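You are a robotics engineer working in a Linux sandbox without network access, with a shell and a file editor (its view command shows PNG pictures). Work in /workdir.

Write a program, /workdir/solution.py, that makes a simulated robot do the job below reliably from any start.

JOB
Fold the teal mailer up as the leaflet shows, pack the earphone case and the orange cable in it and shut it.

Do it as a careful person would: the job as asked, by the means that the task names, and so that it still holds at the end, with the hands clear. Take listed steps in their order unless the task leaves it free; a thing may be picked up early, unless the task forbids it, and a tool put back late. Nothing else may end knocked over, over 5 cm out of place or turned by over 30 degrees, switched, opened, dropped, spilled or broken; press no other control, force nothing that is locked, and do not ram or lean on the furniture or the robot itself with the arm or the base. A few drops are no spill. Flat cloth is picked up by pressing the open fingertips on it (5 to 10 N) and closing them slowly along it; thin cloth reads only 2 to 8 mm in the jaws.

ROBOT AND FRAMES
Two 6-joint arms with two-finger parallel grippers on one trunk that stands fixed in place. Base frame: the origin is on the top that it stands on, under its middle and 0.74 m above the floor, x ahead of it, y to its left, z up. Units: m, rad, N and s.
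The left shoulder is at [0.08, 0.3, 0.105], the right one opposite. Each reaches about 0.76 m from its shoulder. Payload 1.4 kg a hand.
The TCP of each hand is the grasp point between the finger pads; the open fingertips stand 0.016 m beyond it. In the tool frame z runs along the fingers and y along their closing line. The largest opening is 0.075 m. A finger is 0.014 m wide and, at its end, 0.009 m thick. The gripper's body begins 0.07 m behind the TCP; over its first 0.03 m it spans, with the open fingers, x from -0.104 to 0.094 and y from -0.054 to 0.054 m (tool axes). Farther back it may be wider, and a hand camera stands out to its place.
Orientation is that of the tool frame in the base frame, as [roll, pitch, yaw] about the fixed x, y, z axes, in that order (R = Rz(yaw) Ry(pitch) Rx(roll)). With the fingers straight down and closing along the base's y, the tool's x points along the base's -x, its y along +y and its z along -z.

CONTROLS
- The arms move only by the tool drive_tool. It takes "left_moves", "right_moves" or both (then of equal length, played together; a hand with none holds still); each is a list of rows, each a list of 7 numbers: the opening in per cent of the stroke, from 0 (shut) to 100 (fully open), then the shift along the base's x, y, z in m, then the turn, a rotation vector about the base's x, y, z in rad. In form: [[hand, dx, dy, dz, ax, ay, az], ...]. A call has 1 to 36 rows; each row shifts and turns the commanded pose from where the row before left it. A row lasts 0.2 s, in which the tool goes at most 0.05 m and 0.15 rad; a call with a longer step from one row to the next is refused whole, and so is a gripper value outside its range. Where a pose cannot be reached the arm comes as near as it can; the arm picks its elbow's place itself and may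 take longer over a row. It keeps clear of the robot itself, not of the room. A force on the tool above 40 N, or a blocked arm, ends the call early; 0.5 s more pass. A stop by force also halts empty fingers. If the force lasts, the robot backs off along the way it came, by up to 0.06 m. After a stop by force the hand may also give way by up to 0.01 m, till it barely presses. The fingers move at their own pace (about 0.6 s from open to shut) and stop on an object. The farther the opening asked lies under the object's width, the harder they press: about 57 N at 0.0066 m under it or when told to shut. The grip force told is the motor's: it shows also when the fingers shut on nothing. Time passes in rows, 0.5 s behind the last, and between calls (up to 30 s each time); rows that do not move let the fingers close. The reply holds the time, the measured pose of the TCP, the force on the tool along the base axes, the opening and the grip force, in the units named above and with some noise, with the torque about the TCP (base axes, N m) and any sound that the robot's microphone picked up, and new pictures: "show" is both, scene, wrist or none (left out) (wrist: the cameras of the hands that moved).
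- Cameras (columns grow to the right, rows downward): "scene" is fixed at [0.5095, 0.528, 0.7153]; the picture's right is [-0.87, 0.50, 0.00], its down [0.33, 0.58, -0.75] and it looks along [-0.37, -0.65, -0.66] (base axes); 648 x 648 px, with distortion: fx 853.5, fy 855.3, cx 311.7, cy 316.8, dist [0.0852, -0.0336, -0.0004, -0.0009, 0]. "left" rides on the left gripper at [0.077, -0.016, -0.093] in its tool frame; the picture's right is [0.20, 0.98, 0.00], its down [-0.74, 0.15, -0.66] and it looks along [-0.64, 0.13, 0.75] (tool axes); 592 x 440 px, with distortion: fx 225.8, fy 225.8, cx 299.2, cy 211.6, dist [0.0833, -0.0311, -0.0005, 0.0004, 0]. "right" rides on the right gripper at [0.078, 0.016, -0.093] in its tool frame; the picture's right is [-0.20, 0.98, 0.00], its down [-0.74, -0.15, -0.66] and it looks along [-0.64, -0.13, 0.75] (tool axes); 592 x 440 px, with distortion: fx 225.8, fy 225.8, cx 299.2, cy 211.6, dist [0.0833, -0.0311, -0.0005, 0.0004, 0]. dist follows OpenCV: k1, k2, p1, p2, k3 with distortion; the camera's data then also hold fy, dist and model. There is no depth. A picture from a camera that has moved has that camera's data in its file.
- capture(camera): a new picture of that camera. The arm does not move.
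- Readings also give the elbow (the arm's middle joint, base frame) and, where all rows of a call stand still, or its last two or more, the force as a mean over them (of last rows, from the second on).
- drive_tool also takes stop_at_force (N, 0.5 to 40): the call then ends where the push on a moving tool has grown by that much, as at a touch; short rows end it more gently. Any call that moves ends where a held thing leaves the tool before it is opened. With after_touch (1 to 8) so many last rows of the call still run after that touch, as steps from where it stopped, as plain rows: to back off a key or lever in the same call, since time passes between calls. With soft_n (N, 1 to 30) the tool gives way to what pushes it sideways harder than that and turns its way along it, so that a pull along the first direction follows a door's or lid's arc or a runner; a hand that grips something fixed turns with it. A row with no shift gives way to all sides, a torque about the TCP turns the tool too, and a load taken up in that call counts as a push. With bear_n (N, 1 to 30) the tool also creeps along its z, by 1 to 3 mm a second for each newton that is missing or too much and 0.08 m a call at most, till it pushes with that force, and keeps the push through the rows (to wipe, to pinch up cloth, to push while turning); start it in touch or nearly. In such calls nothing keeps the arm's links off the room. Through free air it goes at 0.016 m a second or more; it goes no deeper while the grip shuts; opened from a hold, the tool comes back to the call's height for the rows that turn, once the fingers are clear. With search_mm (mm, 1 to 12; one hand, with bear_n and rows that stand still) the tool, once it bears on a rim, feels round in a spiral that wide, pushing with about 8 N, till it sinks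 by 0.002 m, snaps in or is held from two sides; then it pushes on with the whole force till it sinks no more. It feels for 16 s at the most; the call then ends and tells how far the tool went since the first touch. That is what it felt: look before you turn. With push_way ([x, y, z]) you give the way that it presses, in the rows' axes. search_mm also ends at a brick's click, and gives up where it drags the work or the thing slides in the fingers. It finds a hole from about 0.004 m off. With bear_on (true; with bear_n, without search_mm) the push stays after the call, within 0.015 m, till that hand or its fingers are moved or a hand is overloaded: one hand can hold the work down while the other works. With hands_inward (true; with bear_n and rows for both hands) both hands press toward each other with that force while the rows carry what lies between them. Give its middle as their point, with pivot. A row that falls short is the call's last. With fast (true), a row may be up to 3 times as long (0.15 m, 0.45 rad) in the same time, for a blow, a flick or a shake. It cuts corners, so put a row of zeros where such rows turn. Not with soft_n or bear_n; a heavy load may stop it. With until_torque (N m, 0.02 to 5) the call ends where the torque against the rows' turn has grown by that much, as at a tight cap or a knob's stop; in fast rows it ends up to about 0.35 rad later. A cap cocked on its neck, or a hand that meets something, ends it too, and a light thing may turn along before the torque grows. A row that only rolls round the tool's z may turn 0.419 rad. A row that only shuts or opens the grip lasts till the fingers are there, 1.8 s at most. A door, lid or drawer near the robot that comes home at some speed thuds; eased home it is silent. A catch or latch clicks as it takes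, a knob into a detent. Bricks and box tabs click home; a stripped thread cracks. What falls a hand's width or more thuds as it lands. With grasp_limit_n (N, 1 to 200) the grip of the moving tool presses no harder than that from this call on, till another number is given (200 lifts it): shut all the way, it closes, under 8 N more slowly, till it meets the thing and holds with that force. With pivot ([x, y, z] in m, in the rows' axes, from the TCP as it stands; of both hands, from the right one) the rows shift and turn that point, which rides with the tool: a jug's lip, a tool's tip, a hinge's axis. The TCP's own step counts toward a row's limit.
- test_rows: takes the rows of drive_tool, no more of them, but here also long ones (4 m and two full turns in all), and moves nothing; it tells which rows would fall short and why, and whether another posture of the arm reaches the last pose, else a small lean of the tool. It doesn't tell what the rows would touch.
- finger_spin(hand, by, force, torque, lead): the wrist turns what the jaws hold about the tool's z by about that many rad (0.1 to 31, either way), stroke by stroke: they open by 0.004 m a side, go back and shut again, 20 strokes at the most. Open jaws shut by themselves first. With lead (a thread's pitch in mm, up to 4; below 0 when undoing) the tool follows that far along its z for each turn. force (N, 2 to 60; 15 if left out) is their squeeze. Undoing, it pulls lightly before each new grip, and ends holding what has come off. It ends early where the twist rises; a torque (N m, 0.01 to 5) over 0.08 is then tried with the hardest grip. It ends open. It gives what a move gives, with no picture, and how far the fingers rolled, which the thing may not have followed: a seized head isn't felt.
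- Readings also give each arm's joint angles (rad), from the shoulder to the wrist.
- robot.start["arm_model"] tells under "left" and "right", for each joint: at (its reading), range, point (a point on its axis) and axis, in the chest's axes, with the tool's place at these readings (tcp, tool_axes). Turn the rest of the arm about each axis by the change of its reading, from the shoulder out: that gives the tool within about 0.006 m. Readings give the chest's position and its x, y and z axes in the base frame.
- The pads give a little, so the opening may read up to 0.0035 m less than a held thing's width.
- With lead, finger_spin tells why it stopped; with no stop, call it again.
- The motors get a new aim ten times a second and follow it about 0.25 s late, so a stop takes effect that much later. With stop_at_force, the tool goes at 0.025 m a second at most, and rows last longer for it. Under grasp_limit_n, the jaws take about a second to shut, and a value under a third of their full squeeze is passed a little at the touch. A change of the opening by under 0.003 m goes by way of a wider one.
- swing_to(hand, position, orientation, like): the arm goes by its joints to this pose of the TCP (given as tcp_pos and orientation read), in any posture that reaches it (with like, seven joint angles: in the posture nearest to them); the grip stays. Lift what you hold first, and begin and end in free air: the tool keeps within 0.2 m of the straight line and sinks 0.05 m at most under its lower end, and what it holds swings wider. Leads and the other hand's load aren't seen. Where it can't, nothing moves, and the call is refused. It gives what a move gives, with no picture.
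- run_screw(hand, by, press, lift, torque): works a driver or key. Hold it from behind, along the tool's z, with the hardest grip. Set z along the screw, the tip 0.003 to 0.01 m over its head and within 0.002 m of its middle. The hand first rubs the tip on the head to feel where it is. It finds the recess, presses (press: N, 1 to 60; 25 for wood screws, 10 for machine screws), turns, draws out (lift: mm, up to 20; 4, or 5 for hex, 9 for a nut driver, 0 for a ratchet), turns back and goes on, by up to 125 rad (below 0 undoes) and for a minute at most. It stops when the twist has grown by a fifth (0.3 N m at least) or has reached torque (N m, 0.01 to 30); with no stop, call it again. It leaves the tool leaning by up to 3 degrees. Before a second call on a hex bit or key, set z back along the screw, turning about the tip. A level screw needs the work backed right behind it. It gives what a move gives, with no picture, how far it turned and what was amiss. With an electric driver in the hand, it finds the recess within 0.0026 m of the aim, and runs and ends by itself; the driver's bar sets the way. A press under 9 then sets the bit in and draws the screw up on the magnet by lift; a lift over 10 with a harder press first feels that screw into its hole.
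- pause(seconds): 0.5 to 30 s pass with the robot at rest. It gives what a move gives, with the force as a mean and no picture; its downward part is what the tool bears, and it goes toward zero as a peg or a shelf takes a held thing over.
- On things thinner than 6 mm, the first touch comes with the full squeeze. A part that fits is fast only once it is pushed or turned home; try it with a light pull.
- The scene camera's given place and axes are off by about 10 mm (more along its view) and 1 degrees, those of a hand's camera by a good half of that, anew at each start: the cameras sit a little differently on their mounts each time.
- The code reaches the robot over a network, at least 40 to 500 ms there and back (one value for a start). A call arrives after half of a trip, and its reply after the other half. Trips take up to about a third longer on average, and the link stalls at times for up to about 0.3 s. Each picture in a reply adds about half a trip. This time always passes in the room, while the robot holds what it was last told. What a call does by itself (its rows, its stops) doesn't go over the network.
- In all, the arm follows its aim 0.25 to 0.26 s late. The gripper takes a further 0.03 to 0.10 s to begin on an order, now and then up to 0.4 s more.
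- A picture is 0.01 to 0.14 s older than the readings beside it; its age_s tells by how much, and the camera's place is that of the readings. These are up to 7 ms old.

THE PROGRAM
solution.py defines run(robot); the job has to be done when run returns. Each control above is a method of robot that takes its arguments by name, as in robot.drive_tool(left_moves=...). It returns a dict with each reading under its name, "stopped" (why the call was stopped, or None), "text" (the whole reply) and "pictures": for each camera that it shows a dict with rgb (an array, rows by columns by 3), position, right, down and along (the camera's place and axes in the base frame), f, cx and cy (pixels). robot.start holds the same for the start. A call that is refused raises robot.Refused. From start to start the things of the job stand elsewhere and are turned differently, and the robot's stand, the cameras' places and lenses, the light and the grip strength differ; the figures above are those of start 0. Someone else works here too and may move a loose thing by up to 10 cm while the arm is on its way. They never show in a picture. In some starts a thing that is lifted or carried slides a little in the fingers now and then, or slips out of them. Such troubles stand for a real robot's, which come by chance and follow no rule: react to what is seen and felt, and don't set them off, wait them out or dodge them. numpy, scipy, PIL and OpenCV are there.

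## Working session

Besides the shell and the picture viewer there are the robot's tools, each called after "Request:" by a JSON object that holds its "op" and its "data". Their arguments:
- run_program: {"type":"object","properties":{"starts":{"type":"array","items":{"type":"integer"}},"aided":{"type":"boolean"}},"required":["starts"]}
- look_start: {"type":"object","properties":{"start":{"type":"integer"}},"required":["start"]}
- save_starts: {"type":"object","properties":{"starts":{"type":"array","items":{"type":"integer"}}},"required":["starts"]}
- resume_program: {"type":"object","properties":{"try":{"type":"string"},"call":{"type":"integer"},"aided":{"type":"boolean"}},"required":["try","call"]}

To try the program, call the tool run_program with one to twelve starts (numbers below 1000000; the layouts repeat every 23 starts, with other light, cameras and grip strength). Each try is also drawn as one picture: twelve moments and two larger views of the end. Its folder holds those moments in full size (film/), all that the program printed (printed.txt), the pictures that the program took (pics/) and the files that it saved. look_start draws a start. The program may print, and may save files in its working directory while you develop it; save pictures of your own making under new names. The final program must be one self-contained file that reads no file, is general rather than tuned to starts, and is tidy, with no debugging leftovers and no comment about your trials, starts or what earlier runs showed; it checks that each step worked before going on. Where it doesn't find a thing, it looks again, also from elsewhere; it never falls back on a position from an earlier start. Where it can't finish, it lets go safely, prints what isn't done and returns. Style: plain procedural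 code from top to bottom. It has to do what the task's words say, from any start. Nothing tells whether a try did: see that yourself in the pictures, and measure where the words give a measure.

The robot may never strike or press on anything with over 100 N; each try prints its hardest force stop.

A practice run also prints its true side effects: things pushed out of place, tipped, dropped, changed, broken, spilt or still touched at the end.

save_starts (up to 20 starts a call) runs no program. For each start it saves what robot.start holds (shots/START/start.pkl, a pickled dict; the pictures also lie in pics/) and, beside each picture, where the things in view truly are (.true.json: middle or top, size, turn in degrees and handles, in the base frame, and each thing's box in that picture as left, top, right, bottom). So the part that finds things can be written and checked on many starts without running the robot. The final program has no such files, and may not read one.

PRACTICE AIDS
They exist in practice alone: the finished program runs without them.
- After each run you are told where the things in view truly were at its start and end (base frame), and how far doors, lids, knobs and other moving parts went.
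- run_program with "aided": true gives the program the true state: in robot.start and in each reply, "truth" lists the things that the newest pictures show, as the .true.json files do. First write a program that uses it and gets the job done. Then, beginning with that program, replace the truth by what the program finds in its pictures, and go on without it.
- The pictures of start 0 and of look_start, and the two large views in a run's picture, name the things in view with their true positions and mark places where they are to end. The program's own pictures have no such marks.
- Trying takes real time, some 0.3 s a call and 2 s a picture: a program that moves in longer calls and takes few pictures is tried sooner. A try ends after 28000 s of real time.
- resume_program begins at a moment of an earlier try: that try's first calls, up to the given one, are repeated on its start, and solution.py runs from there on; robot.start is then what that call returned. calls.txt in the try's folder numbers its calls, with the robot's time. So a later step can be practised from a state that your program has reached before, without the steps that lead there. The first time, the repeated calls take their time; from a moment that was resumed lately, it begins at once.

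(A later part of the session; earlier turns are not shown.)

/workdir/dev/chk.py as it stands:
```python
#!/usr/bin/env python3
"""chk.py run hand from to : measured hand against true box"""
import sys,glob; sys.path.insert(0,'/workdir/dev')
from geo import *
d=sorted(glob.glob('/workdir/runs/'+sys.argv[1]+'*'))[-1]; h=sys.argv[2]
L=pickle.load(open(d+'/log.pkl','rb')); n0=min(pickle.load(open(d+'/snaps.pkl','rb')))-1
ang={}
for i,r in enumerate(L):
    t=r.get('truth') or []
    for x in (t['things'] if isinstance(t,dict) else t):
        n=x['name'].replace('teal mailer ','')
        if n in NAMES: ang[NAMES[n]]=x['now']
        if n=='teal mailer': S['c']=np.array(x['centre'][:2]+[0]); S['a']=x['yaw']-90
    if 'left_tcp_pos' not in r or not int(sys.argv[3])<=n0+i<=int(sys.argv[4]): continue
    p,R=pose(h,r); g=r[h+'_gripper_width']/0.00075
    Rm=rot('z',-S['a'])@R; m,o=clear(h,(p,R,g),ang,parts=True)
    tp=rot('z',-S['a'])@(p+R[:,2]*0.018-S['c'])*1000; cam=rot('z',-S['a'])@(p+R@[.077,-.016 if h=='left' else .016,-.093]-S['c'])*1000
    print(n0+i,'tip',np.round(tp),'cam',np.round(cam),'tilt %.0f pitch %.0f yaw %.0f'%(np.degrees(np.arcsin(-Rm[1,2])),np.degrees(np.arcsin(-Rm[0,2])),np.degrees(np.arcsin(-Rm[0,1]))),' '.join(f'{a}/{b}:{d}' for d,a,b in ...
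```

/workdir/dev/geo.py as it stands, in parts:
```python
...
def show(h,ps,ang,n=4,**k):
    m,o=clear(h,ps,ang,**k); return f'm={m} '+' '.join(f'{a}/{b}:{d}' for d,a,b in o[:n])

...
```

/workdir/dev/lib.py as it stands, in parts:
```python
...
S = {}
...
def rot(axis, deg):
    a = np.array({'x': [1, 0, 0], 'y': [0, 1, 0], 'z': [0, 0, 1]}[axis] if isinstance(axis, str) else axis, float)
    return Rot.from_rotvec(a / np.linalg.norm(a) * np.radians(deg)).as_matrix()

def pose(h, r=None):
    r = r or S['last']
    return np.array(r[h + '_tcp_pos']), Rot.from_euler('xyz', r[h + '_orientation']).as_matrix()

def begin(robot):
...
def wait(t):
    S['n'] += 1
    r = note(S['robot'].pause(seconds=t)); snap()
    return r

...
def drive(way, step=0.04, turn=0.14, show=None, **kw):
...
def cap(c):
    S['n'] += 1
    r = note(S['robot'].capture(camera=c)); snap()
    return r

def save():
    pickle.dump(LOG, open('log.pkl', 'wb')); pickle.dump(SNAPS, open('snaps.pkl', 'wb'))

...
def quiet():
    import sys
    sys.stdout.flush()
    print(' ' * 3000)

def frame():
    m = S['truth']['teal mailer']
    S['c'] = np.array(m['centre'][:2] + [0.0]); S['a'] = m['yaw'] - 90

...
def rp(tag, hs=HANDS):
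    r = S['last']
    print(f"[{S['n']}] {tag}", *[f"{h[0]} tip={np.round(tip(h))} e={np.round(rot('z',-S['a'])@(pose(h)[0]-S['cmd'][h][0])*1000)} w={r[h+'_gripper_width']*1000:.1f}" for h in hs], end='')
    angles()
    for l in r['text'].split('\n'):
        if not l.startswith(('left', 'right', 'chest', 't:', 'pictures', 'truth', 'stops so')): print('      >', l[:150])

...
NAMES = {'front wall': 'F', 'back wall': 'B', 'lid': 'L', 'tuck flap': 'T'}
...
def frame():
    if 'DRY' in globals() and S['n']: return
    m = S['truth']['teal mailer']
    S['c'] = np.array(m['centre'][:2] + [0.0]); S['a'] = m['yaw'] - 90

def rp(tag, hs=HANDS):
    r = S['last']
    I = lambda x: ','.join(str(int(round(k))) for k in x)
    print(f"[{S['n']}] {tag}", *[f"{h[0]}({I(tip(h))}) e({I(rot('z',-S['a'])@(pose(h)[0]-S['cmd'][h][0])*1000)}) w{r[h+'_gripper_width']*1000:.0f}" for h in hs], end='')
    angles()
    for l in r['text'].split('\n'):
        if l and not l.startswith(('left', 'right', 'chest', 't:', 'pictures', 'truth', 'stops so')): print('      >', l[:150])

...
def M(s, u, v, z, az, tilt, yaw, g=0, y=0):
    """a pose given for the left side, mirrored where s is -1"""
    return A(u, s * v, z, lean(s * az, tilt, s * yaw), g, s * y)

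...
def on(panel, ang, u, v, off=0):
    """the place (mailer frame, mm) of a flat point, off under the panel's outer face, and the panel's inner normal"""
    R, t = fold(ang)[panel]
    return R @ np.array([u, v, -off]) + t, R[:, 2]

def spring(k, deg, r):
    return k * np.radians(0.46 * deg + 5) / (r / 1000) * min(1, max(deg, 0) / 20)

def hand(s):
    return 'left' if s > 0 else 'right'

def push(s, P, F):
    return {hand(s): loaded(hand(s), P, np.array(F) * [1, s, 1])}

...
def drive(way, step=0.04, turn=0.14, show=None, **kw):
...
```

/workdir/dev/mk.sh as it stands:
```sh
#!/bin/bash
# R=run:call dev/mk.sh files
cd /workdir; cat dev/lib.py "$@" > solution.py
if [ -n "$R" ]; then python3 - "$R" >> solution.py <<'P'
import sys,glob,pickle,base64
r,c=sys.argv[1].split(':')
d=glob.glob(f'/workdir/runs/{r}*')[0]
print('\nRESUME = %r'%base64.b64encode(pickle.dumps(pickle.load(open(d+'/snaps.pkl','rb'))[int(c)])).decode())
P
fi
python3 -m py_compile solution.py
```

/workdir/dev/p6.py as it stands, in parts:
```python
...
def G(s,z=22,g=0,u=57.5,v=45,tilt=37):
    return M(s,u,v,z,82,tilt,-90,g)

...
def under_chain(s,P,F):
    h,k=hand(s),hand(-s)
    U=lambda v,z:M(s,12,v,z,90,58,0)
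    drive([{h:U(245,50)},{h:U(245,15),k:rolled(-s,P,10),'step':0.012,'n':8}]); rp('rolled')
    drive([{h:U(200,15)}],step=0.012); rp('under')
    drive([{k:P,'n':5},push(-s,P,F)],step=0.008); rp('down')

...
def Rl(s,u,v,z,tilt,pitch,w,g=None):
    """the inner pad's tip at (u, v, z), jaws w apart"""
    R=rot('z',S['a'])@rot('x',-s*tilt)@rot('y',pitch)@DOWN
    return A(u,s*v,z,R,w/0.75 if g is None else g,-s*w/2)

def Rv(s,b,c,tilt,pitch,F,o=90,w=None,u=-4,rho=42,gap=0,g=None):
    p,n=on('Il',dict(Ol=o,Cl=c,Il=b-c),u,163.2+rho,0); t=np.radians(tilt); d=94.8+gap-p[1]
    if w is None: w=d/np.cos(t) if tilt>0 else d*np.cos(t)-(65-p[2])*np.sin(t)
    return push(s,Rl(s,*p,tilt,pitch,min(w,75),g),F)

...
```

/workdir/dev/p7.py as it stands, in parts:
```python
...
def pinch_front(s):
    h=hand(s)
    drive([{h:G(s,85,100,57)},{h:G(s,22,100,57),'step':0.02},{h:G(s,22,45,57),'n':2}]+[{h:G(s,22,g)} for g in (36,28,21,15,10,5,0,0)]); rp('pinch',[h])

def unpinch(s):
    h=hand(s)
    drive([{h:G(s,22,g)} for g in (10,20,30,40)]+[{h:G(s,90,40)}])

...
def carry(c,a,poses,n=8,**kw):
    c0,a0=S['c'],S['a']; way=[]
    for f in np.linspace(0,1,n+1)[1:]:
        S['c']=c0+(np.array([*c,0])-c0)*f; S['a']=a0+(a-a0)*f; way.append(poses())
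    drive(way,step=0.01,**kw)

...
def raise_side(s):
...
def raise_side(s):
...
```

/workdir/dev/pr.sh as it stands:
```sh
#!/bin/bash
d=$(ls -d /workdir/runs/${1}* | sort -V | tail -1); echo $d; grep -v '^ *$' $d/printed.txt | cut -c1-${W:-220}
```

```bash
cd /workdir; cat >> dev/lib.py <<'E'

def true_angles(things):
    out = {}; by = {NAMES.get(x['name'].replace('teal mailer ', ''), x['name']): x for x in things}
    for n, x in by.items():
        if 'now' in x: out[n] = x['now']
    m = by.get('teal mailer')
    for w in 'FB':
        for e in (f'E{w}l', f'E{w}r'):
            if w not in out and e in by and m:
                d = rot('z', 90 - m['yaw']) @ (np.array(by[e]['pivot']) - m['centre'])
                a = rot('z', 90 - m['yaw']) @ by[e]['axis']; a = a * np.sign(a[2])
                out[w] = np.degrees(np.arctan2(a[2], a[0] * (1 if w == 'F' else -1)))
    return out

def angles(tag=''):
    T = S['truth']
    m = T.get('teal mailer', {})
    a = true_angles([x for x in T.values() if x['n'] == S['n']])
    print('  ', np.round(np.array(m.get('centre')) * 1000).astype(int).tolist(), m.get('yaw'), m.get('tilt'), ' '.join(f"{n}={x:.0f}" for n, x in sorted(a.items()) if abs(x) >= 1.5))
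E
cat > dev/tl.py <<'E'
#!/usr/bin/env python3
"""tl.py run names... : timeline of hinge angles"""
import pickle,glob,sys
sys.path.insert(0,'/workdir/dev')
from lib import true_angles
d=sorted(glob.glob('/workdir/runs/'+sys.argv[1]+'*'))[-1]
L=pickle.load(open(d+'/log.pkl','rb')); n0=min(pickle.load(open(d+'/snaps.pkl','rb')))-1
for i,r in enumerate(L):
    t=r.get('truth')
    if not t: continue
    a=true_angles(t['things'] if isinstance(t,dict) else t)
    print(n0+i,'t=%.1f'%r.get('t',-1),' '.join(f'{n}={a[n]:.1f}' for n in sys.argv[2:] if n in a))
E
dev/tl.py 058 B F Cl Il EBl | tail -14; dev/tl.py 052 B F Cl Il EBl | tail -14
```

```text
70 t=212.3 B=77.4 F=88.6 Cl=68.9 Il=30.8 EBl=98.8
71 t=214.1 B=77.3 F=88.6 Cl=69.0 Il=30.8 EBl=98.8
72 t=216.3 B=77.3 F=91.2 Cl=69.1 Il=30.8 EBl=98.8
73 t=217.9 B=77.3 F=91.4 Cl=66.0 Il=45.4 EBl=96.7
74 t=219.4 B=77.8 F=91.4 Cl=63.0 Il=61.4 EBl=95.9
75 t=220.8 B=77.8 F=91.3 Cl=57.6 Il=84.4 EBl=94.7
76 t=222.6 B=78.3 F=91.2 Cl=48.8 Il=112.6 EBl=91.9
77 t=224.0 B=78.9 F=91.2 Cl=48.8 Il=112.6 EBl=91.6
78 t=225.8 B=79.0 F=91.3 Cl=51.7 Il=112.4 EBl=91.6
79 t=227.2 B=79.6 F=91.4 Cl=54.3 Il=112.3 EBl=91.5
80 t=229.0 B=80.2 F=91.4 Cl=54.6 Il=112.5 EBl=91.4
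81 t=231.0 B=80.2 F=91.7 Cl=39.4 Il=65.8 EBl=79.1
82 t=232.6 B=80.4 F=88.8 Cl=39.4 Il=65.8 EBl=79.0
83 t=-1.0 B=80.4 F=88.8 Cl=39.4 Il=65.8 EBl=79.0
64 t=188.0 B=65.5 F=88.0 Cl=56.7 Il=43.0 EBl=98.8
65 t=190.0 B=65.5 F=86.2 Cl=56.6 Il=43.2 EBl=98.7
66 t=192.6 B=88.9 F=81.1 Cl=56.9 Il=43.4 EBl=89.9
67 t=194.0 B=89.4 F=81.6 Cl=75.8 Il=59.4 EBl=89.4
68 t=-1.0 B=89.4 F=81.6 Cl=75.8 Il=59.4 EBl=89.4
69 t=195.9 B=88.3 F=81.5 Cl=75.2 Il=57.2 EBl=89.4
70 t=197.7 B=81.4 F=81.3 Cl=71.2 Il=88.9 EBl=89.6
71 t=199.4 B=81.6 F=81.3 Cl=59.4 Il=120.2 EBl=90.0
72 t=200.8 B=81.6 F=81.3 Cl=60.7 Il=118.9 EBl=90.0
73 t=202.2 B=81.6 F=81.4 Cl=61.3 Il=118.3 EBl=90.0
74 t=203.6 B=81.6 F=81.4 Cl=61.6 Il=118.0 EBl=90.0
75 t=205.2 B=81.6 F=81.4 Cl=61.6 Il=118.0 EBl=90.0
76 t=207.2 B=80.3 F=80.2 Cl=55.9 Il=101.1 EBl=89.3
77 t=-1.0 B=80.3 F=80.2 Cl=55.9 Il=101.1 EBl=89.3
```

```bash
cd /workdir; cat >> dev/p7.py <<'E'

def E(s,u,z,v=74):
    return M(s,u,v,z,82,57,-98)

def press_ears(s,D=7):
    h=hand(s)
    drive([{h:E(s,-10,90)},{h:E(s,-30,72),'step':0.012}]); rp('over',[h])
    drive([dict(push(s,E(s,-30,62),(0,0,-4)),n=3),dict(push(s,E(s,-20,60),(2,0,-D)),n=3),dict(push(s,E(s,-14,58),(1,0,-D)),n=2)]); rp('pressed',[h])

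def latch(s):
    h=hand(s); U=-8
    V=lambda b,c,t,pitch,rho,D,u=U:dict(Rv(s,b,c,t,pitch,(0,0,-D),u=u,rho=rho),n=2)
    drive([V(96,72,24,29,42,5,-4),V(108,88,14,28,40,6,-5)]); rp('upright',[h])
    drive([V(120,95,7,26,38,7,-6),V(134,100,0,23,36,7)]); rp('roll',[h])
    drive([V(148,100,-5,20,34,7),V(158,100,-8,20,33,7)]); rp('deep',[h])
    P=lambda t,D:push(s,Rl(s,U,85,35,t,20,14,0),(0,0,-D))
    drive([dict(P(-8,7),n=6)]); rp('shut',[h])
    drive([dict(P(-8,7),n=4)],grasp_limit_n=11); rp('light',[h])
    for D in (16,24):
        drive([P(-8,D)],step=0.006); rp('down',[h])
        if 'click' in S['heard']: break
    drive([P(-8,2)],step=0.012)
    p,R=pose(h)
    drive([{h:(p,R,50),'n':3},{h:(p+rot('z',S['a'])@[0.01,0.008*s,0.045],rot(rot('z',S['a'])[:,0],-10*s)@R,50)}],step=0.015,grasp_limit_n=200); rp('out',[h])
E
cat > dev/m.py <<'E'

def run(robot):
    begin(robot); S['ang']=None; s=1; h='left'; frame()
    press_ears(-1); frame()
    latch(s)
    drive([{'right':E(-1,-14,60),'step':0.015},{'right':E(-1,10,95,110)}]); rp('off')
    cap('scene')
    save(); quiet()
E
R=058:70 dev/mk.sh dev/p6.py dev/p7.py dev/m.py; python3 dev/dry.py 16; cat > /tmp/s2.py <<'E'
import sys; sys.path.insert(0,'/workdir/dev')
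from geo import *
S['c']=np.array([0.298,0.018,0]); S['a']=18
for az in (70,76,82):
  for u,B in ((-30,77),(-14,90)):
    P=M(-1,u,74,60,az,57,az-180); print(az,u,show('right',P,dict(B=B,F=90,EFr=73,EBr=80,Wr=14),skip=('EBr',),n=5))
E
python3 /tmp/s2.py
```

```text
dry ok
70 -30 m=0.04 Wr/body:11 EFr/fing:27 Ir/cam:30 B/fing:32 L/fing:32
70 -14 m=0.04 Wr/body:1 EFr/fing:18 T/body:28 L/fing:29 Ir/cam:30
76 -30 m=0.2 Wr/body:5 EFr/fing:27 B/fing:30 Ir/cam:30 L/fing:31
76 -14 m=0.2 Wr/body:0 EFr/fing:18 T/body:24 L/body:27 Ir/cam:30
82 -30 m=0.38 Wr/body:-1 B/fing:28 EFr/fing:28 T/body:28 L/fing:29
82 -14 m=0.37 Wr/body:0 EFr/fing:19 T/body:19 L/body:23 B/fing:30
```

```bash
cd /workdir; sed -i 's/def E(s,u,z,v=74):/def E(s,u,z,v=80):/; s/return M(s,u,v,z,82,57,-98)/return M(s,u,v,z,80,60,-100)/' dev/p7.py; R=058:70 dev/mk.sh dev/p6.py dev/p7.py dev/m.py; python3 dev/dry.py 16
```

```text
dry ok
```

Request:
{"op": "resume_program", "data": {"try": "058_start16", "call": 70, "aided": true}}

```text
start 16: the program ran to its end; ended at 233 s after 13 calls; force stops 0; side effects: none; picture: runs/059_start16/film.png
truly, at the start (base frame, m): teal mailer middle [0.182, -0.076, 0.002], turned 77.0 degrees; earphone case middle [0.148, 0.215, 0.01], turned 98.0 degrees; teal mailer inside top [0.179, -0.075, 0.003], turned 77.0 degrees; orange cable middle [0.228, -0.438, 0.009], turned 178.0 degrees; yellow cloth middle [0.181, -0.615, 0.006]; teal mailer right inner wall middle [0.226, 0.113, 0.002], turned to 0.0 degrees (shut 90.0, open 0.0); blue towel middle [-0.093, -0.617, 0.01]; teal mailer right wall top middle [0.218, 0.08, 0.002], turned to 0.0 degrees (shut 90.0, open 0.0); teal mailer left inner wall middle [0.139, -0.265, 0.002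], turned to 0.0 degrees (shut 90.0, open 0.0); teal mailer right front ear middle [0.292, 0.017, 0.002], turned to -0.0 degrees (shut 90.0, open 0.0); teal mailer right outer wall middle [0.21, 0.046, 0.002], turned to -0.0 degrees (shut 90.0, open 0.0); teal mailer left wall top middle [0.147, -0.232, 0.002], turned to 0.0 degrees (shut 90.0, open 0.0); teal mailer left front ear middle [0.241, -0.207, 0.002], turned to -0.0 degrees (shut 90.0, open 0.0); teal mailer left outer wall middle [0.155, -0.198, 0.002], turned to -0.0 degrees (shut 90.0, open 0.0); teal mailer right back ear middle [0.123, 0.056, 0.002], turned to 0.0 degrees (shut 90.0, open 0.0); teal mailer left back ear middle [0.072, -0.169, 0.002], turned to 0.0 degrees (shut 90.0, open 0.0)
truly, at the end (base frame, m): teal mailer middle [0.298, -0.011, 0.002], turned 102.0 degrees; earphone case middle [0.148, 0.215, 0.01], turned 98.0 degrees; teal mailer inside top [0.294, -0.012, 0.003], turned 102.0 degrees; orange cable middle [0.228, -0.438, 0.009], turned 178.0 degrees; teal mailer right wall top middle [0.279, 0.077, 0.065], turned to 79.8 degrees (shut 90.0, open 0.0); teal mailer right outer wall middle [0.279, 0.08, 0.033], turned to 89.6 degrees (shut 90.0, open 0.0); teal mailer right inner wall middle [0.28, 0.073, 0.035], turned to 99.5 degrees (shut 90.0, open 0.0); teal mailer right front ear middle [0.313, 0.084, 0.034], turned to 89.6 degrees (shut 90.0, open 0.0); teal mailer right back ear middle [0.248, 0.07, 0.033], turned to 89.5 degrees (shut 90.0, open 0.0); teal mailer left front ear middle [0.353, -0.099, 0.034], turned to 72.8 degrees (shut 90.0, open 0.0); teal mailer right lid wing middle [0.216, 0.079, 0.12], turned to 0.0 degrees (shut 90.0, open 0.0); teal mailer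 left lid wing middle [0.263, -0.126, 0.12], turned to 9.1 degrees (shut 90.0, open 0.0); teal mailer left back ear middle [0.286, -0.11, 0.033], turned to 81.2 degrees (shut 90.0, open 0.0); teal mailer left outer wall middle [0.324, -0.133, 0.002], turned to 0.4 degrees (shut 90.0, open 0.0); teal mailer front wall middle [0.356, 0.001, 0.033], turned to 84.7 degrees (shut 90.0, open 0.0); teal mailer lid middle [0.238, -0.024, 0.119], turned to -1.4 degrees (shut 90.0, open 0.0)
truly, parts that move: teal mailer right inner wall turns from 90 (shut) to 0 (open) degrees: 0 at the start, 0 to 111.6 on the way, 99.5 at the end; teal mailer right wall top turns from 90 (shut) to 0 (open) degrees: 0 at the start, 0 to 98.1 on the way, 79.8 at the end; teal mailer left inner wall turns from 90 (shut) to 0 (open) degrees: 0 at the start, 0 to 0.5 on the way, 0.5 at the end; teal mailer right front ear turns from 90 (shut) to 0 (open) degrees: -0 at the start, -0 to 90.6 on the way, 89.6 at the end; teal mailer right outer wall turns from 90 (shut) to 0 (open) degrees: -0 at the start, -0 to 90.4 on the way, 89.6 at the end; teal mailer left wall top turns from 90 (shut) to 0 (open) degrees: 0 at the start, 0 to 0.9 on the way, 0.6 at the end; teal mailer left front ear turns from 90 (shut) to 0 (open) degrees: -0 at the start, -0 to 72.8 on the way, 72.8 at the end; teal mailer left outer wall turns from 90 (shut) to 0 (open) degrees: -0 at the start, -0 to 9.3 on the way, 0.4 at the end
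```

```bash
cd /workdir; dev/pr.sh; dev/chk.py 059 left 72 82
```

```text
/workdir/runs/059_start16
[71] over r(-32,-79,71) e(-2,1,-1) w0   [298, 18, 2] 108.0 0 B=77 Cl=69 EBl=99 EBr=81 EFl=91 EFr=73 F=89 Il=30 Ol=90 Wr=14
[72] pressed r(-14,-87,47) e(-2,5,12) w0   [298, 18, 2] 108.0 0 B=89 Cl=71 EBl=90 EBr=78 EFl=91 EFr=73 F=89 Il=29 Ol=90 Wr=2
[73] upright l(0,72,40) e(-5,-3,10) w48   [298, 15, 2] 107.0 0 B=89 Cl=94 EBl=90 EBr=82 EFl=90 EFr=73 F=85 Il=30 Ol=90 Wr=5
[74] roll l(-1,77,35) e(-5,0,14) w35   [299, 14, 2] 107.0 0 B=89 Cl=96 EBl=90 EBr=83 EFl=90 EFr=73 F=85 Il=47 Ol=90 Wr=5
[75] deep l(1,82,33) e(-4,1,16) w27   [300, 12, 2] 107.0 0 B=89 Cl=98 EBl=90 EBr=85 EFl=90 EFr=73 F=86 Il=60 Ol=90 Wr=9
[76] shut l(1,73,34) e(-4,-14,16) w8   [303, -4, 2] 105.0 0 B=88 Cl=68 EBl=90 EBr=101 EFl=90 EFr=73 F=85 Il=112 Ol=90 Wr=9
[77] light l(1,73,34) e(-3,-13,16) w9   [302, -4, 2] 105.0 0 B=88 Cl=69 EBl=90 EBr=101 EFl=90 EFr=73 F=85 Il=111 Ol=90 Wr=9
[78] down l(3,72,32) e(-18,-10,35) w9   [302, -4, 2] 105.0 0 B=88 Cl=77 EBl=90 EBr=101 EFl=90 EFr=73 F=85 Il=103 Ol=90 Wr=9
[79] down l(4,71,30) e(-31,-6,52) w9   [302, -4, 2] 105.0 0 B=88 Cl=80 EBl=90 EBr=101 EFl=90 EFr=73 F=85 Il=100 Ol=90 Wr=9
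      > heard: click, click
[81] out l(11,78,73) e(0,-1,-4) w38   [298, -11, 2] 102.0 0 B=88 Cl=80 EBl=90 EBr=81 EFl=90 EFr=73 F=85 Il=100 Ol=90 Wr=9
[82] off l(11,78,74) e(0,-1,-4) w38 r(7,-106,96) e(-3,4,1) w0   [298, -11, 2] 102.0 0 B=88 Cl=80 EBl=90 EBr=81 EFl=90 EFr=73 F=85 Il=100 Ol=90 Wr=9
72 tip [ 1. 73. 52.] cam [-12. 134. 173.] tilt 27 pitch 30 yaw -3 Ol/fing:4 EFl/fing:8 Il/fing:12 F/fing:13 Cl/fing:15 EBl/fing:23 table/fing:33
73 tip [-1. 75. 40.] cam [-21.  92. 173.] tilt 12 pitch 26 yaw -1 Ol/fing:4 F/fing:5 Il/fing:7 EFl/fing:8 Cl/fing:10 EBl/fing:12 L/cam:14
74 tip [-2. 81. 35.] cam [-34.  66. 166.] tilt 1 pitch 21 yaw 0 L/cam:1 Wl/cam:1 F/fing:2 Cl/fing:4 Ol/fing:4 Il/fing:5 T/cam:6
75 tip [-1. 88. 33.] cam [-41.  60. 160.] tilt -6 pitch 18 yaw -1 L/cam:-1 F/fing:2 Il/fing:2 T/cam:2 Wl/cam:2 Cl/fing:3 Ol/fing:3
76 tip [-2. 95. 34.] cam [-40.  72. 163.] tilt -2 pitch 18 yaw 2 Cl/fing:-1 EFl/fing:-1 L/cam:-1 Wl/cam:-1 Ol/fing:0 Il/fing:2 EBl/fing:3
77 tip [-1. 95. 34.] cam [-38.  72. 163.] tilt -2 pitch 18 yaw 2 Cl/fing:-1 EFl/fing:-1 L/cam:-1 Wl/cam:-1 Ol/fing:0 F/fing:2 Il/fing:2
78 tip [ 1. 94. 32.] cam [-38.  70. 160.] tilt -2 pitch 18 yaw 3 Cl/fing:-1 EFl/fing:-1 L/cam:-1 Wl/cam:-1 Il/fing:0 F/fing:1 Ol/fing:1
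79 tip [ 2. 94. 30.] cam [-37.  69. 158.] tilt -2 pitch 17 yaw 3 Cl/fing:-1 EFl/fing:-1 L/cam:-1 Wl/cam:-1 F/fing:0 Il/fing:0 Ol/fing:1
80 tip [-2. 96. 33.] cam [-40.  70. 161.] tilt -2 pitch 18 yaw 3 Cl/fing:-1 EFl/fing:-1 L/cam:-1 Ol/fing:-1 Wl/cam:-1 EBl/fing:2 F/fing:2
81 tip [  9. 107.  73.] cam [-30. 102. 203.] tilt 7 pitch 17 yaw 5 T/cam:11 Cl/fing:18 Il/fing:18 Ol/fing:19 EFl/fing:21 L/cam:25 Wl/cam:31
82 tip [  9. 107.  74.] cam [-30. 101. 204.] tilt 8 pitch 17 yaw 5 T/cam:15 Cl/fing:18 Il/fing:18 Ol/fing:19 EFl/fing:22 L/cam:27 F/fing:33
```

```bash
cd /workdir; ls shots | tr '\n' ' '; python3 - <<'E'
import json,glob,os,pickle,numpy as np
for s in sorted(map(int,os.listdir('/workdir/shots'))):
    T={}
    for f in glob.glob(f'/workdir/shots/{s}/pics/*.true.json'):
        for x in json.load(open(f))['things']: T[x['name']]=x
    f=lambda n:('%4d %4d %3d'%(T[n]['centre'][0]*1000,T[n]['centre'][1]*1000,T[n].get('yaw',-1))) if n in T else '   -    -   -'
    c=json.load(open(f'/workdir/shots/{s}/pics/000_scene.json'))
    print('%3d'%s,'M',f('teal mailer'),'| case',f('earphone case'),'| cable',f('orange cable'),'| cloth',f('yellow cloth'),'| cam',np.round(c['position'],2),np.round(c['along'],2))
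E
```

```text
0 1 10 11 12 13 14 15 16 17 18 19 2 20 21 22 3 4 5 6 7 8 9   0 M  174  -49 110 | case  202  185 103 | cable  159 -437 -174 | cloth  181 -615  -1 | cam [0.51 0.53 0.72] [-0.37 -0.65 -0.66]
  1 M  215   88  58 | case  202  360 111 | cable    -    -   - | cloth  181 -465  -1 | cam [ 0.7  -0.39  0.73] [-0.53  0.54 -0.65]
  2 M  172  -20 127 | case  153  230 104 | cable  181 -431 -164 | cloth  181 -615  -1 | cam [0.58 0.32 0.86] [-0.37 -0.48 -0.79]
  3 M  227  -77  86 | case  152  198  94 | cable  210 -423 -168 | cloth  181 -615  -1 | cam [0.47 0.33 0.91] [-0.26 -0.47 -0.84]
  4 M  212  -90  70 | case  141  194 129 | cable  242 -416 -162 | cloth  181 -615  -1 | cam [0.62 0.46 0.74] [-0.48 -0.64 -0.6 ]
  5 M  240  -95 106 | case  168  185 120 | cable  144 -433 154 | cloth  181 -615  -1 | cam [1.02 0.91 1.19] [-0.5  -0.6  -0.62]
  6 M  208 -114 101 | case  165  182  92 | cable  152 -439 156 | cloth    -    -   - | cam [0.57 0.34 0.84] [-0.43 -0.44 -0.79]
  7 M  171 -112 116 | case  153  225  95 | cable  188 -385 154 | cloth  181 -565  -1 | cam [0.57 0.29 0.91] [-0.37 -0.4  -0.84]
  8 M  185 -133  81 | case  196  221  85 | cable  142 -425 -155 | cloth  181 -615  -1 | cam [0.67 0.25 0.86] [-0.47 -0.4  -0.79]
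  9 M  250 -163  95 | case  128  187 129 | cable  155 -442 168 | cloth  181 -615  -1 | cam [0.79 1.03 1.19] [-0.36 -0.67 -0.65]
 10 M  232  -33  95 | case  114  174  78 | cable  206 -419 -145 | cloth  181 -615  -1 | cam [0.67 0.37 0.76] [-0.5  -0.56 -0.67]
 11 M  231 -186  55 | case  147  177  77 | cable  149 -448 -159 | cloth    -    -   - | cam [0.54 0.3  0.89] [-0.36 -0.45 -0.82]
 12 M  220  -61  79 | case  196  227  74 | cable  254 -411 -178 | cloth  181 -615  -1 | cam [0.52 0.46 0.78] [-0.3  -0.62 -0.73]
 13 M  227 -117  98 | case  140  186  88 | cable  196 -425 -176 | cloth  181 -615  -1 | cam [0.89 0.87 1.32] [-0.4  -0.59 -0.7 ]
 14 M  239 -132 124 | case  205  201 113 | cable  211 -439 -172 | cloth  181 -615  -1 | cam [0.76 0.95 1.32] [-0.33 -0.63 -0.71]
 15 M  247   70 121 | case  208  341  81 | cable  255 -263 170 | cloth  181 -465  -1 | cam [0.58 0.63 1.16] [-0.29 -0.46 -0.84]
 16 M  182  -76  77 | case  148  215  98 | cable  228 -438 178 | cloth  181 -615  -1 | cam [ 0.67 -0.23  1.34] [-0.36  0.11 -0.93]
 17 M  151 -102 113 | case  151  207  90 | cable  187 -385 162 | cloth  131 -615  -1 | cam [0.46 0.81 1.  ] [-0.25 -0.69 -0.68]
 18 M  192 -151  69 | case    -    -   - | cable  213 -431 -179 | cloth  181 -615  -1 | cam [0.56 0.42 0.8 ] [-0.37 -0.6  -0.71]
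 19 M  257 -153  69 | case  131  174  73 | cable  136 -447 -179 | cloth    -    -   - | cam [1.02 0.9  1.17] [-0.5  -0.61 -0.62]
 20 M  191  -44  64 | case  157  198 109 | cable  184 -409 170 | cloth  181 -615  -1 | cam [0.72 0.9  1.37] [-0.32 -0.6  -0.73]
 21 M  245 -119 109 | case  174  173 111 | cable  136 -423 153 | cloth  181 -615  -1 | cam [0.76 0.46 1.14] [-0.43 -0.46 -0.78]
 22 M  205  -60  91 | case  115  187  81 | cable  161 -430 148 | cloth  181 -615  -1 | cam [0.5  0.36 0.91] [-0.32 -0.5  -0.8 ]
```

```bash
cd /workdir; cat >> dev/p7.py <<'E'

def top_press(s,D=18):
    h=hand(s); P=lambda z:Rl(s,0,87,z,-4,20,0)
    drive([{h:P(85),'n':4},{h:P(68),'step':0.01}]); rp('over',[h])
    drive([push(s,P(66),(0,0,-D))],step=0.008); rp('top',[h])
    drive([{h:P(70),'step':0.015},{h:P(85)}]); rp('off',[h])

def latch(s):
    h=hand(s); U=-11
    V=lambda b,c,t,pitch,rho,D,u=U:dict(Rv(s,b,c,t,pitch,(0,0,-D),u=u,rho=rho),n=2)
    drive([V(96,72,24,28,42,5,-6),V(108,88,14,26,40,6,-8)]); rp('upright',[h])
    drive([V(120,95,7,24,38,7,-10),V(134,100,2,22,36,7)]); rp('roll',[h])
    drive([V(148,100,-2,20,34,7),V(158,100,-4,20,33,7)]); rp('deep',[h])
    P=lambda t,D:push(s,Rl(s,U,85,35,t,20,14,0),(0,0,-D))
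    drive([dict(P(-4,7),n=6)]); rp('shut',[h])
    drive([dict(P(-4,7),n=4)],grasp_limit_n=11); rp('light',[h])
    for D in (16,24,30):
        drive([P(-4,D)],step=0.006); rp('down',[h])
        if 'click' in S['heard']: break
    drive([P(-4,2)],step=0.012)
    p,R=pose(h)
    drive([{h:(p,R,50),'n':3},{h:(p+rot('z',S['a'])@[0.01,0.008*s,0.045],rot(rot('z',S['a'])[:,0],-10*s)@R,50)}],step=0.015,grasp_limit_n=200); rp('out',[h])
E
cat > dev/m.py <<'E'

def run(robot):
    begin(robot); S['ang']=None; frame()
    top_press(1); frame()
    drive([{'left':M(1,40,110,90,86,30,-40,100),'right':M(-1,0,220,100,90,50,-40)},{'left':G(1,90,100,57,70)}])
    pinch_front(1)
    carry((0.322,-0.015),3,lambda:{'left':G(1)},n=5); rp('shift'); frame()
    under_chain(-1,G(1),(0,0,-14))
    raise_side(-1)
    drive([{'left':G(1)}],step=0.012); unpinch(1); drive([{'left':G(1,100,40,50,130)}]); rp('free'); frame()
    latch(-1)
    cap('scene')
    save(); quiet()
E
R=059:83 dev/mk.sh dev/p6.py dev/p7.py dev/m.py; python3 dev/dry.py 16
```

```text
dry okDRY call 84 left margin 0.04 row 3 [0.51 0.43 1.5  1.5  1.36 0.81]
DRY call 86 left margin 0.04 row 4 [0.51 0.43 1.5  1.5  1.36 0.81]
DRY call 87 right margin -0.04 row 7 [ 0.01  0.52  1.4   1.58  0.75 -1.16]
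DRY call 90 right margin -0.02 row 0 [-0.04  0.53  1.44  1.56  0.73 -1.09]
DRY call 93 right margin -0.01 row 11 [ 0.01  0.56  1.56  1.55  0.58 -0.46]
DRY call 94 right margin -0.00 row 0 [ 0.01  0.55  1.57  1.54  0.58 -0.46]
```

```bash
cd /workdir; sed -i "s/'right':M(-1,0,220,100,90,50,-40)/'right':M(-1,-10,220,100,100,45,-30)/; s/carry((0.322,-0.015),3/carry((0.320,-0.015),0/" dev/m.py; R=059:83 dev/mk.sh dev/p6.py dev/p7.py dev/m.py; python3 dev/dry.py 16
```

```text
dry okDRY call 84 left margin 0.04 row 3 [0.51 0.43 1.5  1.5  1.36 0.81]
DRY call 86 left margin 0.04 row 4 [0.51 0.43 1.5  1.5  1.36 0.81]
```

Request:
{"op": "resume_program", "data": {"try": "059_start16", "call": 83, "aided": true}}

```text
start 16: the program ran to its end; ended at 289 s after 27 calls; force stops 1, the hardest at 40 N; side effects: none; picture: runs/060_start16/film.png
truly, at the start (base frame, m): teal mailer middle [0.182, -0.076, 0.002], turned 77.0 degrees; earphone case middle [0.148, 0.215, 0.01], turned 98.0 degrees; teal mailer inside top [0.179, -0.075, 0.003], turned 77.0 degrees; orange cable middle [0.228, -0.438, 0.009], turned 178.0 degrees; yellow cloth middle [0.181, -0.615, 0.006]; teal mailer right inner wall middle [0.226, 0.113, 0.002], turned to 0.0 degrees (shut 90.0, open 0.0); blue towel middle [-0.093, -0.617, 0.01]; teal mailer right wall top middle [0.218, 0.08, 0.002], turned to 0.0 degrees (shut 90.0, open 0.0); teal mailer left inner wall middle [0.139, -0.265, 0.002], turned to 0.0 degrees (shut 90.0, open 0.0); teal mailer right front ear middle [0.292, 0.017, 0.002], turned to -0.0 degrees (shut 90.0, open 0.0); teal mailer right outer wall middle [0.21, 0.046, 0.002], turned to -0.0 degrees (shut 90.0, open 0.0); teal mailer left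 wall top middle [0.147, -0.232, 0.002], turned to 0.0 degrees (shut 90.0, open 0.0); teal mailer left front ear middle [0.241, -0.207, 0.002], turned to -0.0 degrees (shut 90.0, open 0.0); teal mailer left outer wall middle [0.155, -0.198, 0.002], turned to -0.0 degrees (shut 90.0, open 0.0); teal mailer right back ear middle [0.123, 0.056, 0.002], turned to 0.0 degrees (shut 90.0, open 0.0); teal mailer left back ear middle [0.072, -0.169, 0.002], turned to 0.0 degrees (shut 90.0, open 0.0)
truly, at the end (base frame, m): teal mailer middle [0.302, 0.009, 0.002], turned 75.0 degrees; earphone case middle [0.148, 0.215, 0.01], turned 98.0 degrees; teal mailer inside top [0.298, 0.01, 0.003], turned 75.0 degrees; orange cable middle [0.228, -0.438, 0.009], turned 178.0 degrees; teal mailer left front ear middle [0.308, -0.086, 0.031], turned to 89.1 degrees (shut 90.0, open 0.0); teal mailer right wall top middle [0.326, 0.096, 0.065], turned to 90.6 degrees (shut 90.0, open 0.0); teal mailer left lid wing middle [0.218, -0.077, 0.12], turned to 9.2 degrees (shut 90.0, open 0.0); teal mailer right front ear middle [0.356, 0.088, 0.031], turned to 89.5 degrees (shut 90.0, open 0.0); teal mailer left back ear middle [0.245, -0.073, 0.033], turned to 80.7 degrees (shut 90.0, open 0.0); teal mailer right outer wall middle [0.327, 0.099, 0.033], turned to 89.6 degrees (shut 90.0, open 0.0); teal mailer right inner wall middle [0.325, 0.092, 0.033], turned to 88.8 degrees (shut 90.0, open 0.0); teal mailer left outer wall middle [0.269, -0.111, 0.003], turned to 2.7 degrees (shut 90.0, open 0.0); teal mailer left wall top middle [0.26, -0.145, 0.006], turned to 23.5 degrees (shut 90.0, open 0.0); teal mailer left inner wall middle [0.252, -0.175, 0.021], turned to -1.0 degrees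 (shut 90.0, open 0.0); teal mailer right back ear middle [0.294, 0.105, 0.033], turned to 89.5 degrees (shut 90.0, open 0.0); teal mailer right lid wing middle [0.27, 0.127, 0.12], turned to 0.0 degrees (shut 90.0, open 0.0)
truly, parts that move: teal mailer right inner wall turns from 90 (shut) to 0 (open) degrees: 0 at the start, 0 to 112.2 on the way, 88.8 at the end; teal mailer right wall top turns from 90 (shut) to 0 (open) degrees: 0 at the start, 0 to 98.3 on the way, 90.6 at the end; teal mailer left inner wall turns from 90 (shut) to 0 (open) degrees: 0 at the start, -1 to 5.3 on the way, -1 at the end; teal mailer right front ear turns from 90 (shut) to 0 (open) degrees: -0 at the start, -0 to 90 on the way, 89.5 at the end; teal mailer right outer wall turns from 90 (shut) to 0 (open) degrees: -0 at the start, -0 to 90.4 on the way, 89.6 at the end; teal mailer left wall top turns from 90 (shut) to 0 (open) degrees: 0 at the start, 0 to 23.7 on the way, 23.5 at the end; teal mailer left front ear turns from 90 (shut) to 0 (open) degrees: -0 at the start, -0 to 98.1 on the way, 89.1 at the end; teal mailer left outer wall turns from 90 (shut) to 0 (open) degrees: -0 at the start, -0 to 10.6 on the way, 2.7 at the end
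```

```bash
cd /workdir; dev/pr.sh
```

```text
/workdir/runs/060_start16
[84] over l(1,86,72) e(1,0,4) w0   [300, -12, 2] 103.0 0 B=88 Cl=80 EBl=90 EBr=81 EFl=90 EFr=73 F=85 Il=100 Ol=90 Wr=9
[85] top l(5,85,67) e(-28,6,49) w0   [300, -12, 2] 103.0 0 B=88 Cl=92 EBl=90 EBr=81 EFl=90 EFr=73 F=85 Il=89 Ol=90 Wr=9
[86] off l(1,87,82) e(1,1,-3) w0   [300, -12, 2] 103.0 0 B=88 Cl=91 EBl=90 EBr=81 EFl=90 EFr=73 F=85 Il=89 Ol=90 Wr=9
[88] pinch l(56,47,20) e(-1,2,-2) w2   [296, -10, 2] 100.0 0 B=88 Cl=91 EBl=90 EFl=90 EFr=73 F=88 Il=89 Ol=90 Wr=9
[89] shift l(58,45,23) e(1,0,1) w2 r(20,-212,99) e(0,1,-1) w0   [319, -15, 2] 87.0 0 B=88 Cl=91 EBl=90 EFl=90 EFr=73 F=88 Il=89 Ol=90 Wr=9
[90] rolled l(58,51,30) e(1,2,0) w2 r(12,-246,16) e(0,-1,1) w0   [318, -10, 15] 84.0 8 B=88 Cl=91 EBl=90 EFl=90 EFr=73 F=88 Il=89 Ol=90
[91] under l(58,51,30) e(1,2,0) w2 r(10,-202,15) e(-2,-2,0) w0   [318, -10, 15] 84.0 8 B=88 Cl=91 EBl=90 EBr=81 EFl=90 EFr=73 F=88 Il=89 Ol=90
[92] down l(59,48,20) e(24,-27,42) w2 r(10,-202,15) e(-2,-2,0) w0   [320, -12, 2] 84.0 0 B=88 Cl=91 Cr=6 EBl=90 EBr=81 EFl=90 EFr=73 F=88 Il=89 Ir=5 Ol=90 Or=11
[93] raise l(59,48,20) e(24,-27,42) w2 r(-3,-140,103) e(-3,-1,-3) w0   [320, -12, 2] 84.0 0 B=88 Cl=91 Cr=24 EBl=90 EBr=81 EFl=90 EFr=74 F=88 Il=89 Ol=90 Wr=9
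[94] turned l(60,45,24) e(3,0,2) w2 r(0,-139,105) e(0,0,-1) w0   [301, -25, 2] 76.0 1 B=88 Cl=91 Cr=24 EBl=90 EBr=81 EFl=90 EFr=74 F=88 Il=89 Ol=90 Wr=9
[95] raise l(59,48,21) e(21,-22,43) w2 r(-2,-104,81) e(-3,-1,0) w75   [304, -25, 2] 74.0 1 B=88 Cl=91 Cr=24 EBl=90 EBr=81 EFl=90 EFr=74 F=88 Il=89 Ol=90 Wr=9
[96] V l(59,48,21) e(21,-22,43) w2 r(2,-74,45) e(-1,-2,3) w59   [304, -25, 2] 74.0 1 B=88 Cl=91 Cr=24 EBl=90 EBr=81 EFl=90 EFr=87 F=88 Il=89 Ol=90 Wr=9
[99] free l(52,133,95) e(2,3,-5) w30 r(2,-73,45) e(0,-2,3) w59   [302, -24, 2] 74.0 0 B=88 Cl=91 Cr=24 EBr=81 EFl=90 EFr=87 F=88 Il=89 Ol=90 Wr=9
[100] upright r(3,-73,43) e(0,1,12) w48   [303, -23, 2] 73.0 0 B=88 Cl=91 Cr=24 EBr=81 EFl=90 EFr=89 F=88 Il=89 Ol=90 Wr=9
[101] roll r(4,-70,42) e(3,7,21) w35   [304, -18, 2] 73.0 0 B=88 Cl=91 Cr=24 EBr=81 EFl=90 EFr=98 F=88 Il=89 Ol=90 Or=2 Wr=9
STOPPED stopped in row 2 (right hand): the force on the tool passed its limit at 40 N (the readings are from after the stop); the commanded pose is now the measured one
[102] deep r(1,-69,47) e(0,0,0) w28   [304, -14, 2] 73.0 0 B=88 Cl=91 Cr=24 EBr=81 EFl=90 EFr=93 F=88 Il=89 Ol=90 Or=2 Wr=9
      > stopped in row 2 (right hand): the force on the tool passed its limit at 40 N (the readings are from after the stop); the commanded pose is now the me
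[103] shut r(2,-71,44) e(0,17,26) w1   [305, -1, 3] 74.0 1 B=88 Cl=91 Cr=24 EBr=81 EFl=90 EFr=91 F=91 Il=89 Ol=90 Or=3 Wr=9
[104] light r(3,-71,44) e(1,17,26) w2   [305, -1, 2] 74.0 0 B=88 Cl=91 Cr=24 EBr=81 EFl=90 EFr=91 F=91 Il=89 Ol=90 Or=3 Wr=9
[105] down r(3,-70,43) e(-15,16,46) w2   [305, -1, 2] 74.0 0 B=88 Cl=91 Cr=24 EBr=81 EFl=90 EFr=91 F=91 Il=89 Ol=90 Or=3 Wr=9
[106] down r(2,-70,41) e(-29,13,62) w2   [305, -1, 2] 74.0 0 B=88 Cl=91 Cr=24 EBr=81 EFl=90 EFr=91 F=91 Il=89 Ol=90 Or=3 Wr=9
[107] down r(3,-71,37) e(-39,10,70) w2   [305, -1, 2] 74.0 0 B=88 Cl=91 Cr=24 EBr=81 EFl=90 EFr=91 F=91 Il=89 Ol=90 Or=3 Wr=9
[109] out r(12,-77,83) e(1,1,-7) w37   [302, 9, 2] 75.0 0 B=88 Cl=91 Cr=24 EBl=90 EBr=81 EFl=90 EFr=89 F=91 Il=89 Ol=90 Or=3 Wr=9
```

```bash
cd /workdir; cat >> dev/p7.py <<'E'

def back_ear(s,B=86):
    h=hand(s)
    def P(f,r=16,rho=38,off=8,k=0.08,B=B):
        p,n=on('EBl',dict(B=B,EBl=f),-56.5-r,90+rho,off)
        return push(s,M(s,*p,90,55,-10),n*spring(k,f,rho))
    drive([{h:M(s,-30,200,70,90,50,-30)},{h:M(s,-93,175,24,90,55,-10)},{h:M(s,-93,130,18,90,55,-10)}]); rp('ready',[h])
    drive([P(-10,off=14),P(25,off=11),P(60),P(90),P(115),P(140),P(162,B=80)],step=0.012); rp('ear'); wait(9)
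    drive([P(140,k=0),P(115,k=0),P(90,k=0,off=14),{h:M(s,-20,160,50,90,55,-10)}],step=0.02); rp('out')

def front_ear(s):
    h=hand(s)
    V=lambda u,v,z:M(s,u,v,z,90,39,-90)
    def P(f,rho=40,r=22,off=9,k=0.07):
        p,n=on('EFl',dict(F=89,EFl=f),56.5+r,90+rho,off)
        return push(s,V(*p),n*spring(k,f,rho))
    drive([{h:M(s,10,165,90,90,48,-50)},{h:V(50,150,90)},{h:V(95,130,85)},{h:V(95,128,22)}]); rp('ready',[h])
    drive([P(-10,off=12),P(25),P(60),P(90),P(115),P(135),P(156)],step=0.012); rp('ear'); wait(6)
    drive([P(135,k=0),P(115,k=0),P(90,k=0,off=14),{h:V(15,130,40)}],step=0.02); rp('out',[h])

def raise_side(s):
    h=hand(s)
    def f(o,b,tilt,pitch,off,F,w=0,rho=42):
        p,n=on('Il',dict(Ol=o,Cl=b*.6,Il=b*.4),0,163.2+rho,off)
        return push(s,Rl(s,*p,tilt,pitch,w),n*F)
    drive([f(25,6,58,5,16,0,rho=34),f(45,8,58,10,10,1,rho=32),f(65,10,60,14,7,1,rho=34)],step=0.012); rp('raise')
    carry((0.297,0.025*s),12*s,lambda:{**f(65,10,60,14,7,1,rho=34),hand(-s):G(-s)}); rp('turned'); frame()
    drive([{**push(-s,G(-s),(0,0,-14)),**f(70,10,60,20,6,1,rho=37)},dict(f(75,10,60,22,5,1,75,rho=39),n=4),f(90,14,60,24,3,1.5,75)],step=0.012); rp('raise')
    drive([dict(Rv(s,35,25,56,25,(0,-2,-1),w=72),n=2),dict(Rv(s,55,42,48,26,(0,-2,-2),gap=2),n=2),dict(Rv(s,72,55,40,28,(0,-1,-3)),n=2),dict(Rv(s,87,63,33,29,(0,-1,-4)),n=2)],step=0.012); rp('V')

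def side(s,first):
    h,k=hand(s),hand(-s)
    carry((0.32,0.018*s),0,lambda:{k:G(-s),h:M(s,0,220,100,95,48,-35)},n=5); rp('shift'); frame()
    under_chain(s,G(-s),(0,0,-14))
    raise_side(s)
    drive([{k:G(-s)}],step=0.012); unpinch(-s); frame()
    if first: press_ears(-s); frame()
    else: drive([{k:G(-s,100,40,40,130)}]); rp('free')
    latch(s)
    if first: drive([{k:E(-s,-14,60),'step':0.015},{k:E(-s,10,95,110)}]); rp('off')
    frame(); top_press(s); frame()
E
cat > dev/m.py <<'E'

def run(robot):
    begin(robot); frame(); S['ang']=None
    drive([{'left':G(1,95,100,57,90),'right':M(-1,-20,200,100,90,45,-40)}])
    pinch_front(1); back_ear(-1); front_ear(-1)
    unpinch(1); drive([{'left':G(1,95,0,40,170),'right':M(-1,30,130,95,86,42,-90)},{'left':M(1,0,200,100,90,45,-50),'right':G(-1,95,100,57,90)}]); frame()
    pinch_front(-1); back_ear(1); front_ear(1)
    drive([{'left':M(1,15,160,90,90,42,-80)}])
    side(1,True)
    drive([{'left':M(1,40,110,90,86,30,-40,100),'right':M(-1,-10,220,100,100,45,-30)},{'left':G(1,90,100,57,70)}])
    pinch_front(1)
    side(-1,False)
    cap('scene')
    save(); quiet()
E
R=054:36 dev/mk.sh dev/p6.py dev/p7.py dev/m.py; python3 dev/dry.py 16
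```

```text
dry okDRY call 82 left margin -0.00 row 3 [0.51 0.48 1.44 1.54 1.4  0.7 ]
DRY call 84 left margin -0.00 row 4 [0.51 0.48 1.44 1.54 1.4  0.7 ]
DRY call 108 right margin -0.00 row 3 [0.51 0.48 1.44 1.54 1.4  0.7 ]
DRY call 110 right margin -0.00 row 4 [0.51 0.48 1.44 1.54 1.4  0.7 ]
```

Request:
{"op": "resume_program", "data": {"try": "054_start16", "call": 36, "aided": true}}

```text
start 16: the program ran to its end; ended at 326 s after 76 calls; force stops 0; side effects: parcel left roll is still touched; picture: runs/061_start16/film.png
truly, at the start (base frame, m): teal mailer middle [0.182, -0.076, 0.002], turned 77.0 degrees; earphone case middle [0.148, 0.215, 0.01], turned 98.0 degrees; teal mailer inside top [0.179, -0.075, 0.003], turned 77.0 degrees; orange cable middle [0.228, -0.438, 0.009], turned 178.0 degrees; yellow cloth middle [0.181, -0.615, 0.006]; teal mailer right inner wall middle [0.226, 0.113, 0.002], turned to 0.0 degrees (shut 90.0, open 0.0); blue towel middle [-0.093, -0.617, 0.01]; teal mailer right wall top middle [0.218, 0.08, 0.002], turned to 0.0 degrees (shut 90.0, open 0.0); teal mailer left inner wall middle [0.139, -0.265, 0.002], turned to 0.0 degrees (shut 90.0, open 0.0); teal mailer right front ear middle [0.292, 0.017, 0.002], turned to -0.0 degrees (shut 90.0, open 0.0); teal mailer right outer wall middle [0.21, 0.046, 0.002], turned to -0.0 degrees (shut 90.0, open 0.0); teal mailer left wall top middle [0.147, -0.232, 0.002], turned to 0.0 degrees (shut 90.0, open 0.0); teal mailer left front ear middle [0.241, -0.207, 0.002], turned to -0.0 degrees (shut 90.0, open 0.0); teal mailer left outer wall middle [0.155, -0.198, 0.002], turned to -0.0 degrees (shut 90.0, open 0.0); teal mailer right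 back ear middle [0.123, 0.056, 0.002], turned to 0.0 degrees (shut 90.0, open 0.0); teal mailer left back ear middle [0.072, -0.169, 0.002], turned to 0.0 degrees (shut 90.0, open 0.0)
truly, at the end (base frame, m): teal mailer middle [0.297, -0.002, 0.002], turned 81.0 degrees; earphone case middle [0.148, 0.215, 0.01], turned 98.0 degrees; teal mailer inside top [0.293, -0.001, 0.003], turned 81.0 degrees; orange cable middle [0.228, -0.438, 0.009], turned 178.0 degrees; teal mailer left wall top middle [0.283, -0.091, 0.065], turned to 81.6 degrees (shut 90.0, open 0.0); teal mailer left inner wall middle [0.284, -0.087, 0.035], turned to 97.6 degrees (shut 90.0, open 0.0); teal mailer left outer wall middle [0.283, -0.094, 0.033], turned to 89.6 degrees (shut 90.0, open 0.0); teal mailer left front ear middle [0.316, -0.096, 0.033], turned to 89.5 degrees (shut 90.0, open 0.0); teal mailer left back ear middle [0.249, -0.086, 0.034], turned to 89.5 degrees (shut 90.0, open 0.0); teal mailer right inner wall middle [0.315, 0.11, 0.065], turned to 70.0 degrees (shut 90.0, open 0.0); teal mailer left lid wing middle [0.217, -0.095, 0.12], turned to 13.0 degrees (shut 90.0, open 0.0); teal mailer right wall top middle [0.319, 0.137, 0.048], turned to 39.6 degrees (shut 90.0, open 0.0); teal mailer right front ear middle [0.344, 0.082, 0.033], turned to 89.6 degrees (shut 90.0, open 0.0); teal mailer right outer wall middle [0.315, 0.113, 0.023], turned to 42.6 degrees (shut 90.0, open 0.0); teal mailer front wall middle [0.355, -0.011, 0.033], turned to 86.3 degrees (shut 90.0, open 0.0); teal mailer back wall middle [0.238, 0.007, 0.033], turned to 83.4 degrees (shut 90.0, open 0.0)
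truly, parts that move: teal mailer right inner wall turns from 90 (shut) to 0 (open) degrees: 0 at the start, 0 to 119.7 on the way, 70 at the end; teal mailer right wall top turns from 90 (shut) to 0 (open) degrees: 0 at the start, 0 to 70.7 on the way, 39.6 at the end; teal mailer left inner wall turns from 90 (shut) to 0 (open) degrees: 0 at the start, 0 to 111 on the way, 97.6 at the end; teal mailer right front ear turns from 90 (shut) to 0 (open) degrees: -0 at the start, -16.5 to 172 on the way, 89.6 at the end; teal mailer right outer wall turns from 90 (shut) to 0 (open) degrees: -0 at the start, -0 to 90.7 on the way, 42.6 at the end; teal mailer left wall top turns from 90 (shut) to 0 (open) degrees: 0 at the start, 0 to 81.6 on the way, 81.6 at the end; teal mailer left front ear turns from 90 (shut) to 0 (open) degrees: -0 at the start, -16.1 to 164.2 on the way, 89.5 at the end; teal mailer left outer wall turns from 90 (shut) to 0 (open) degrees: -0 at the start, -0 to 90.5 on the way, 89.6 at the end
```

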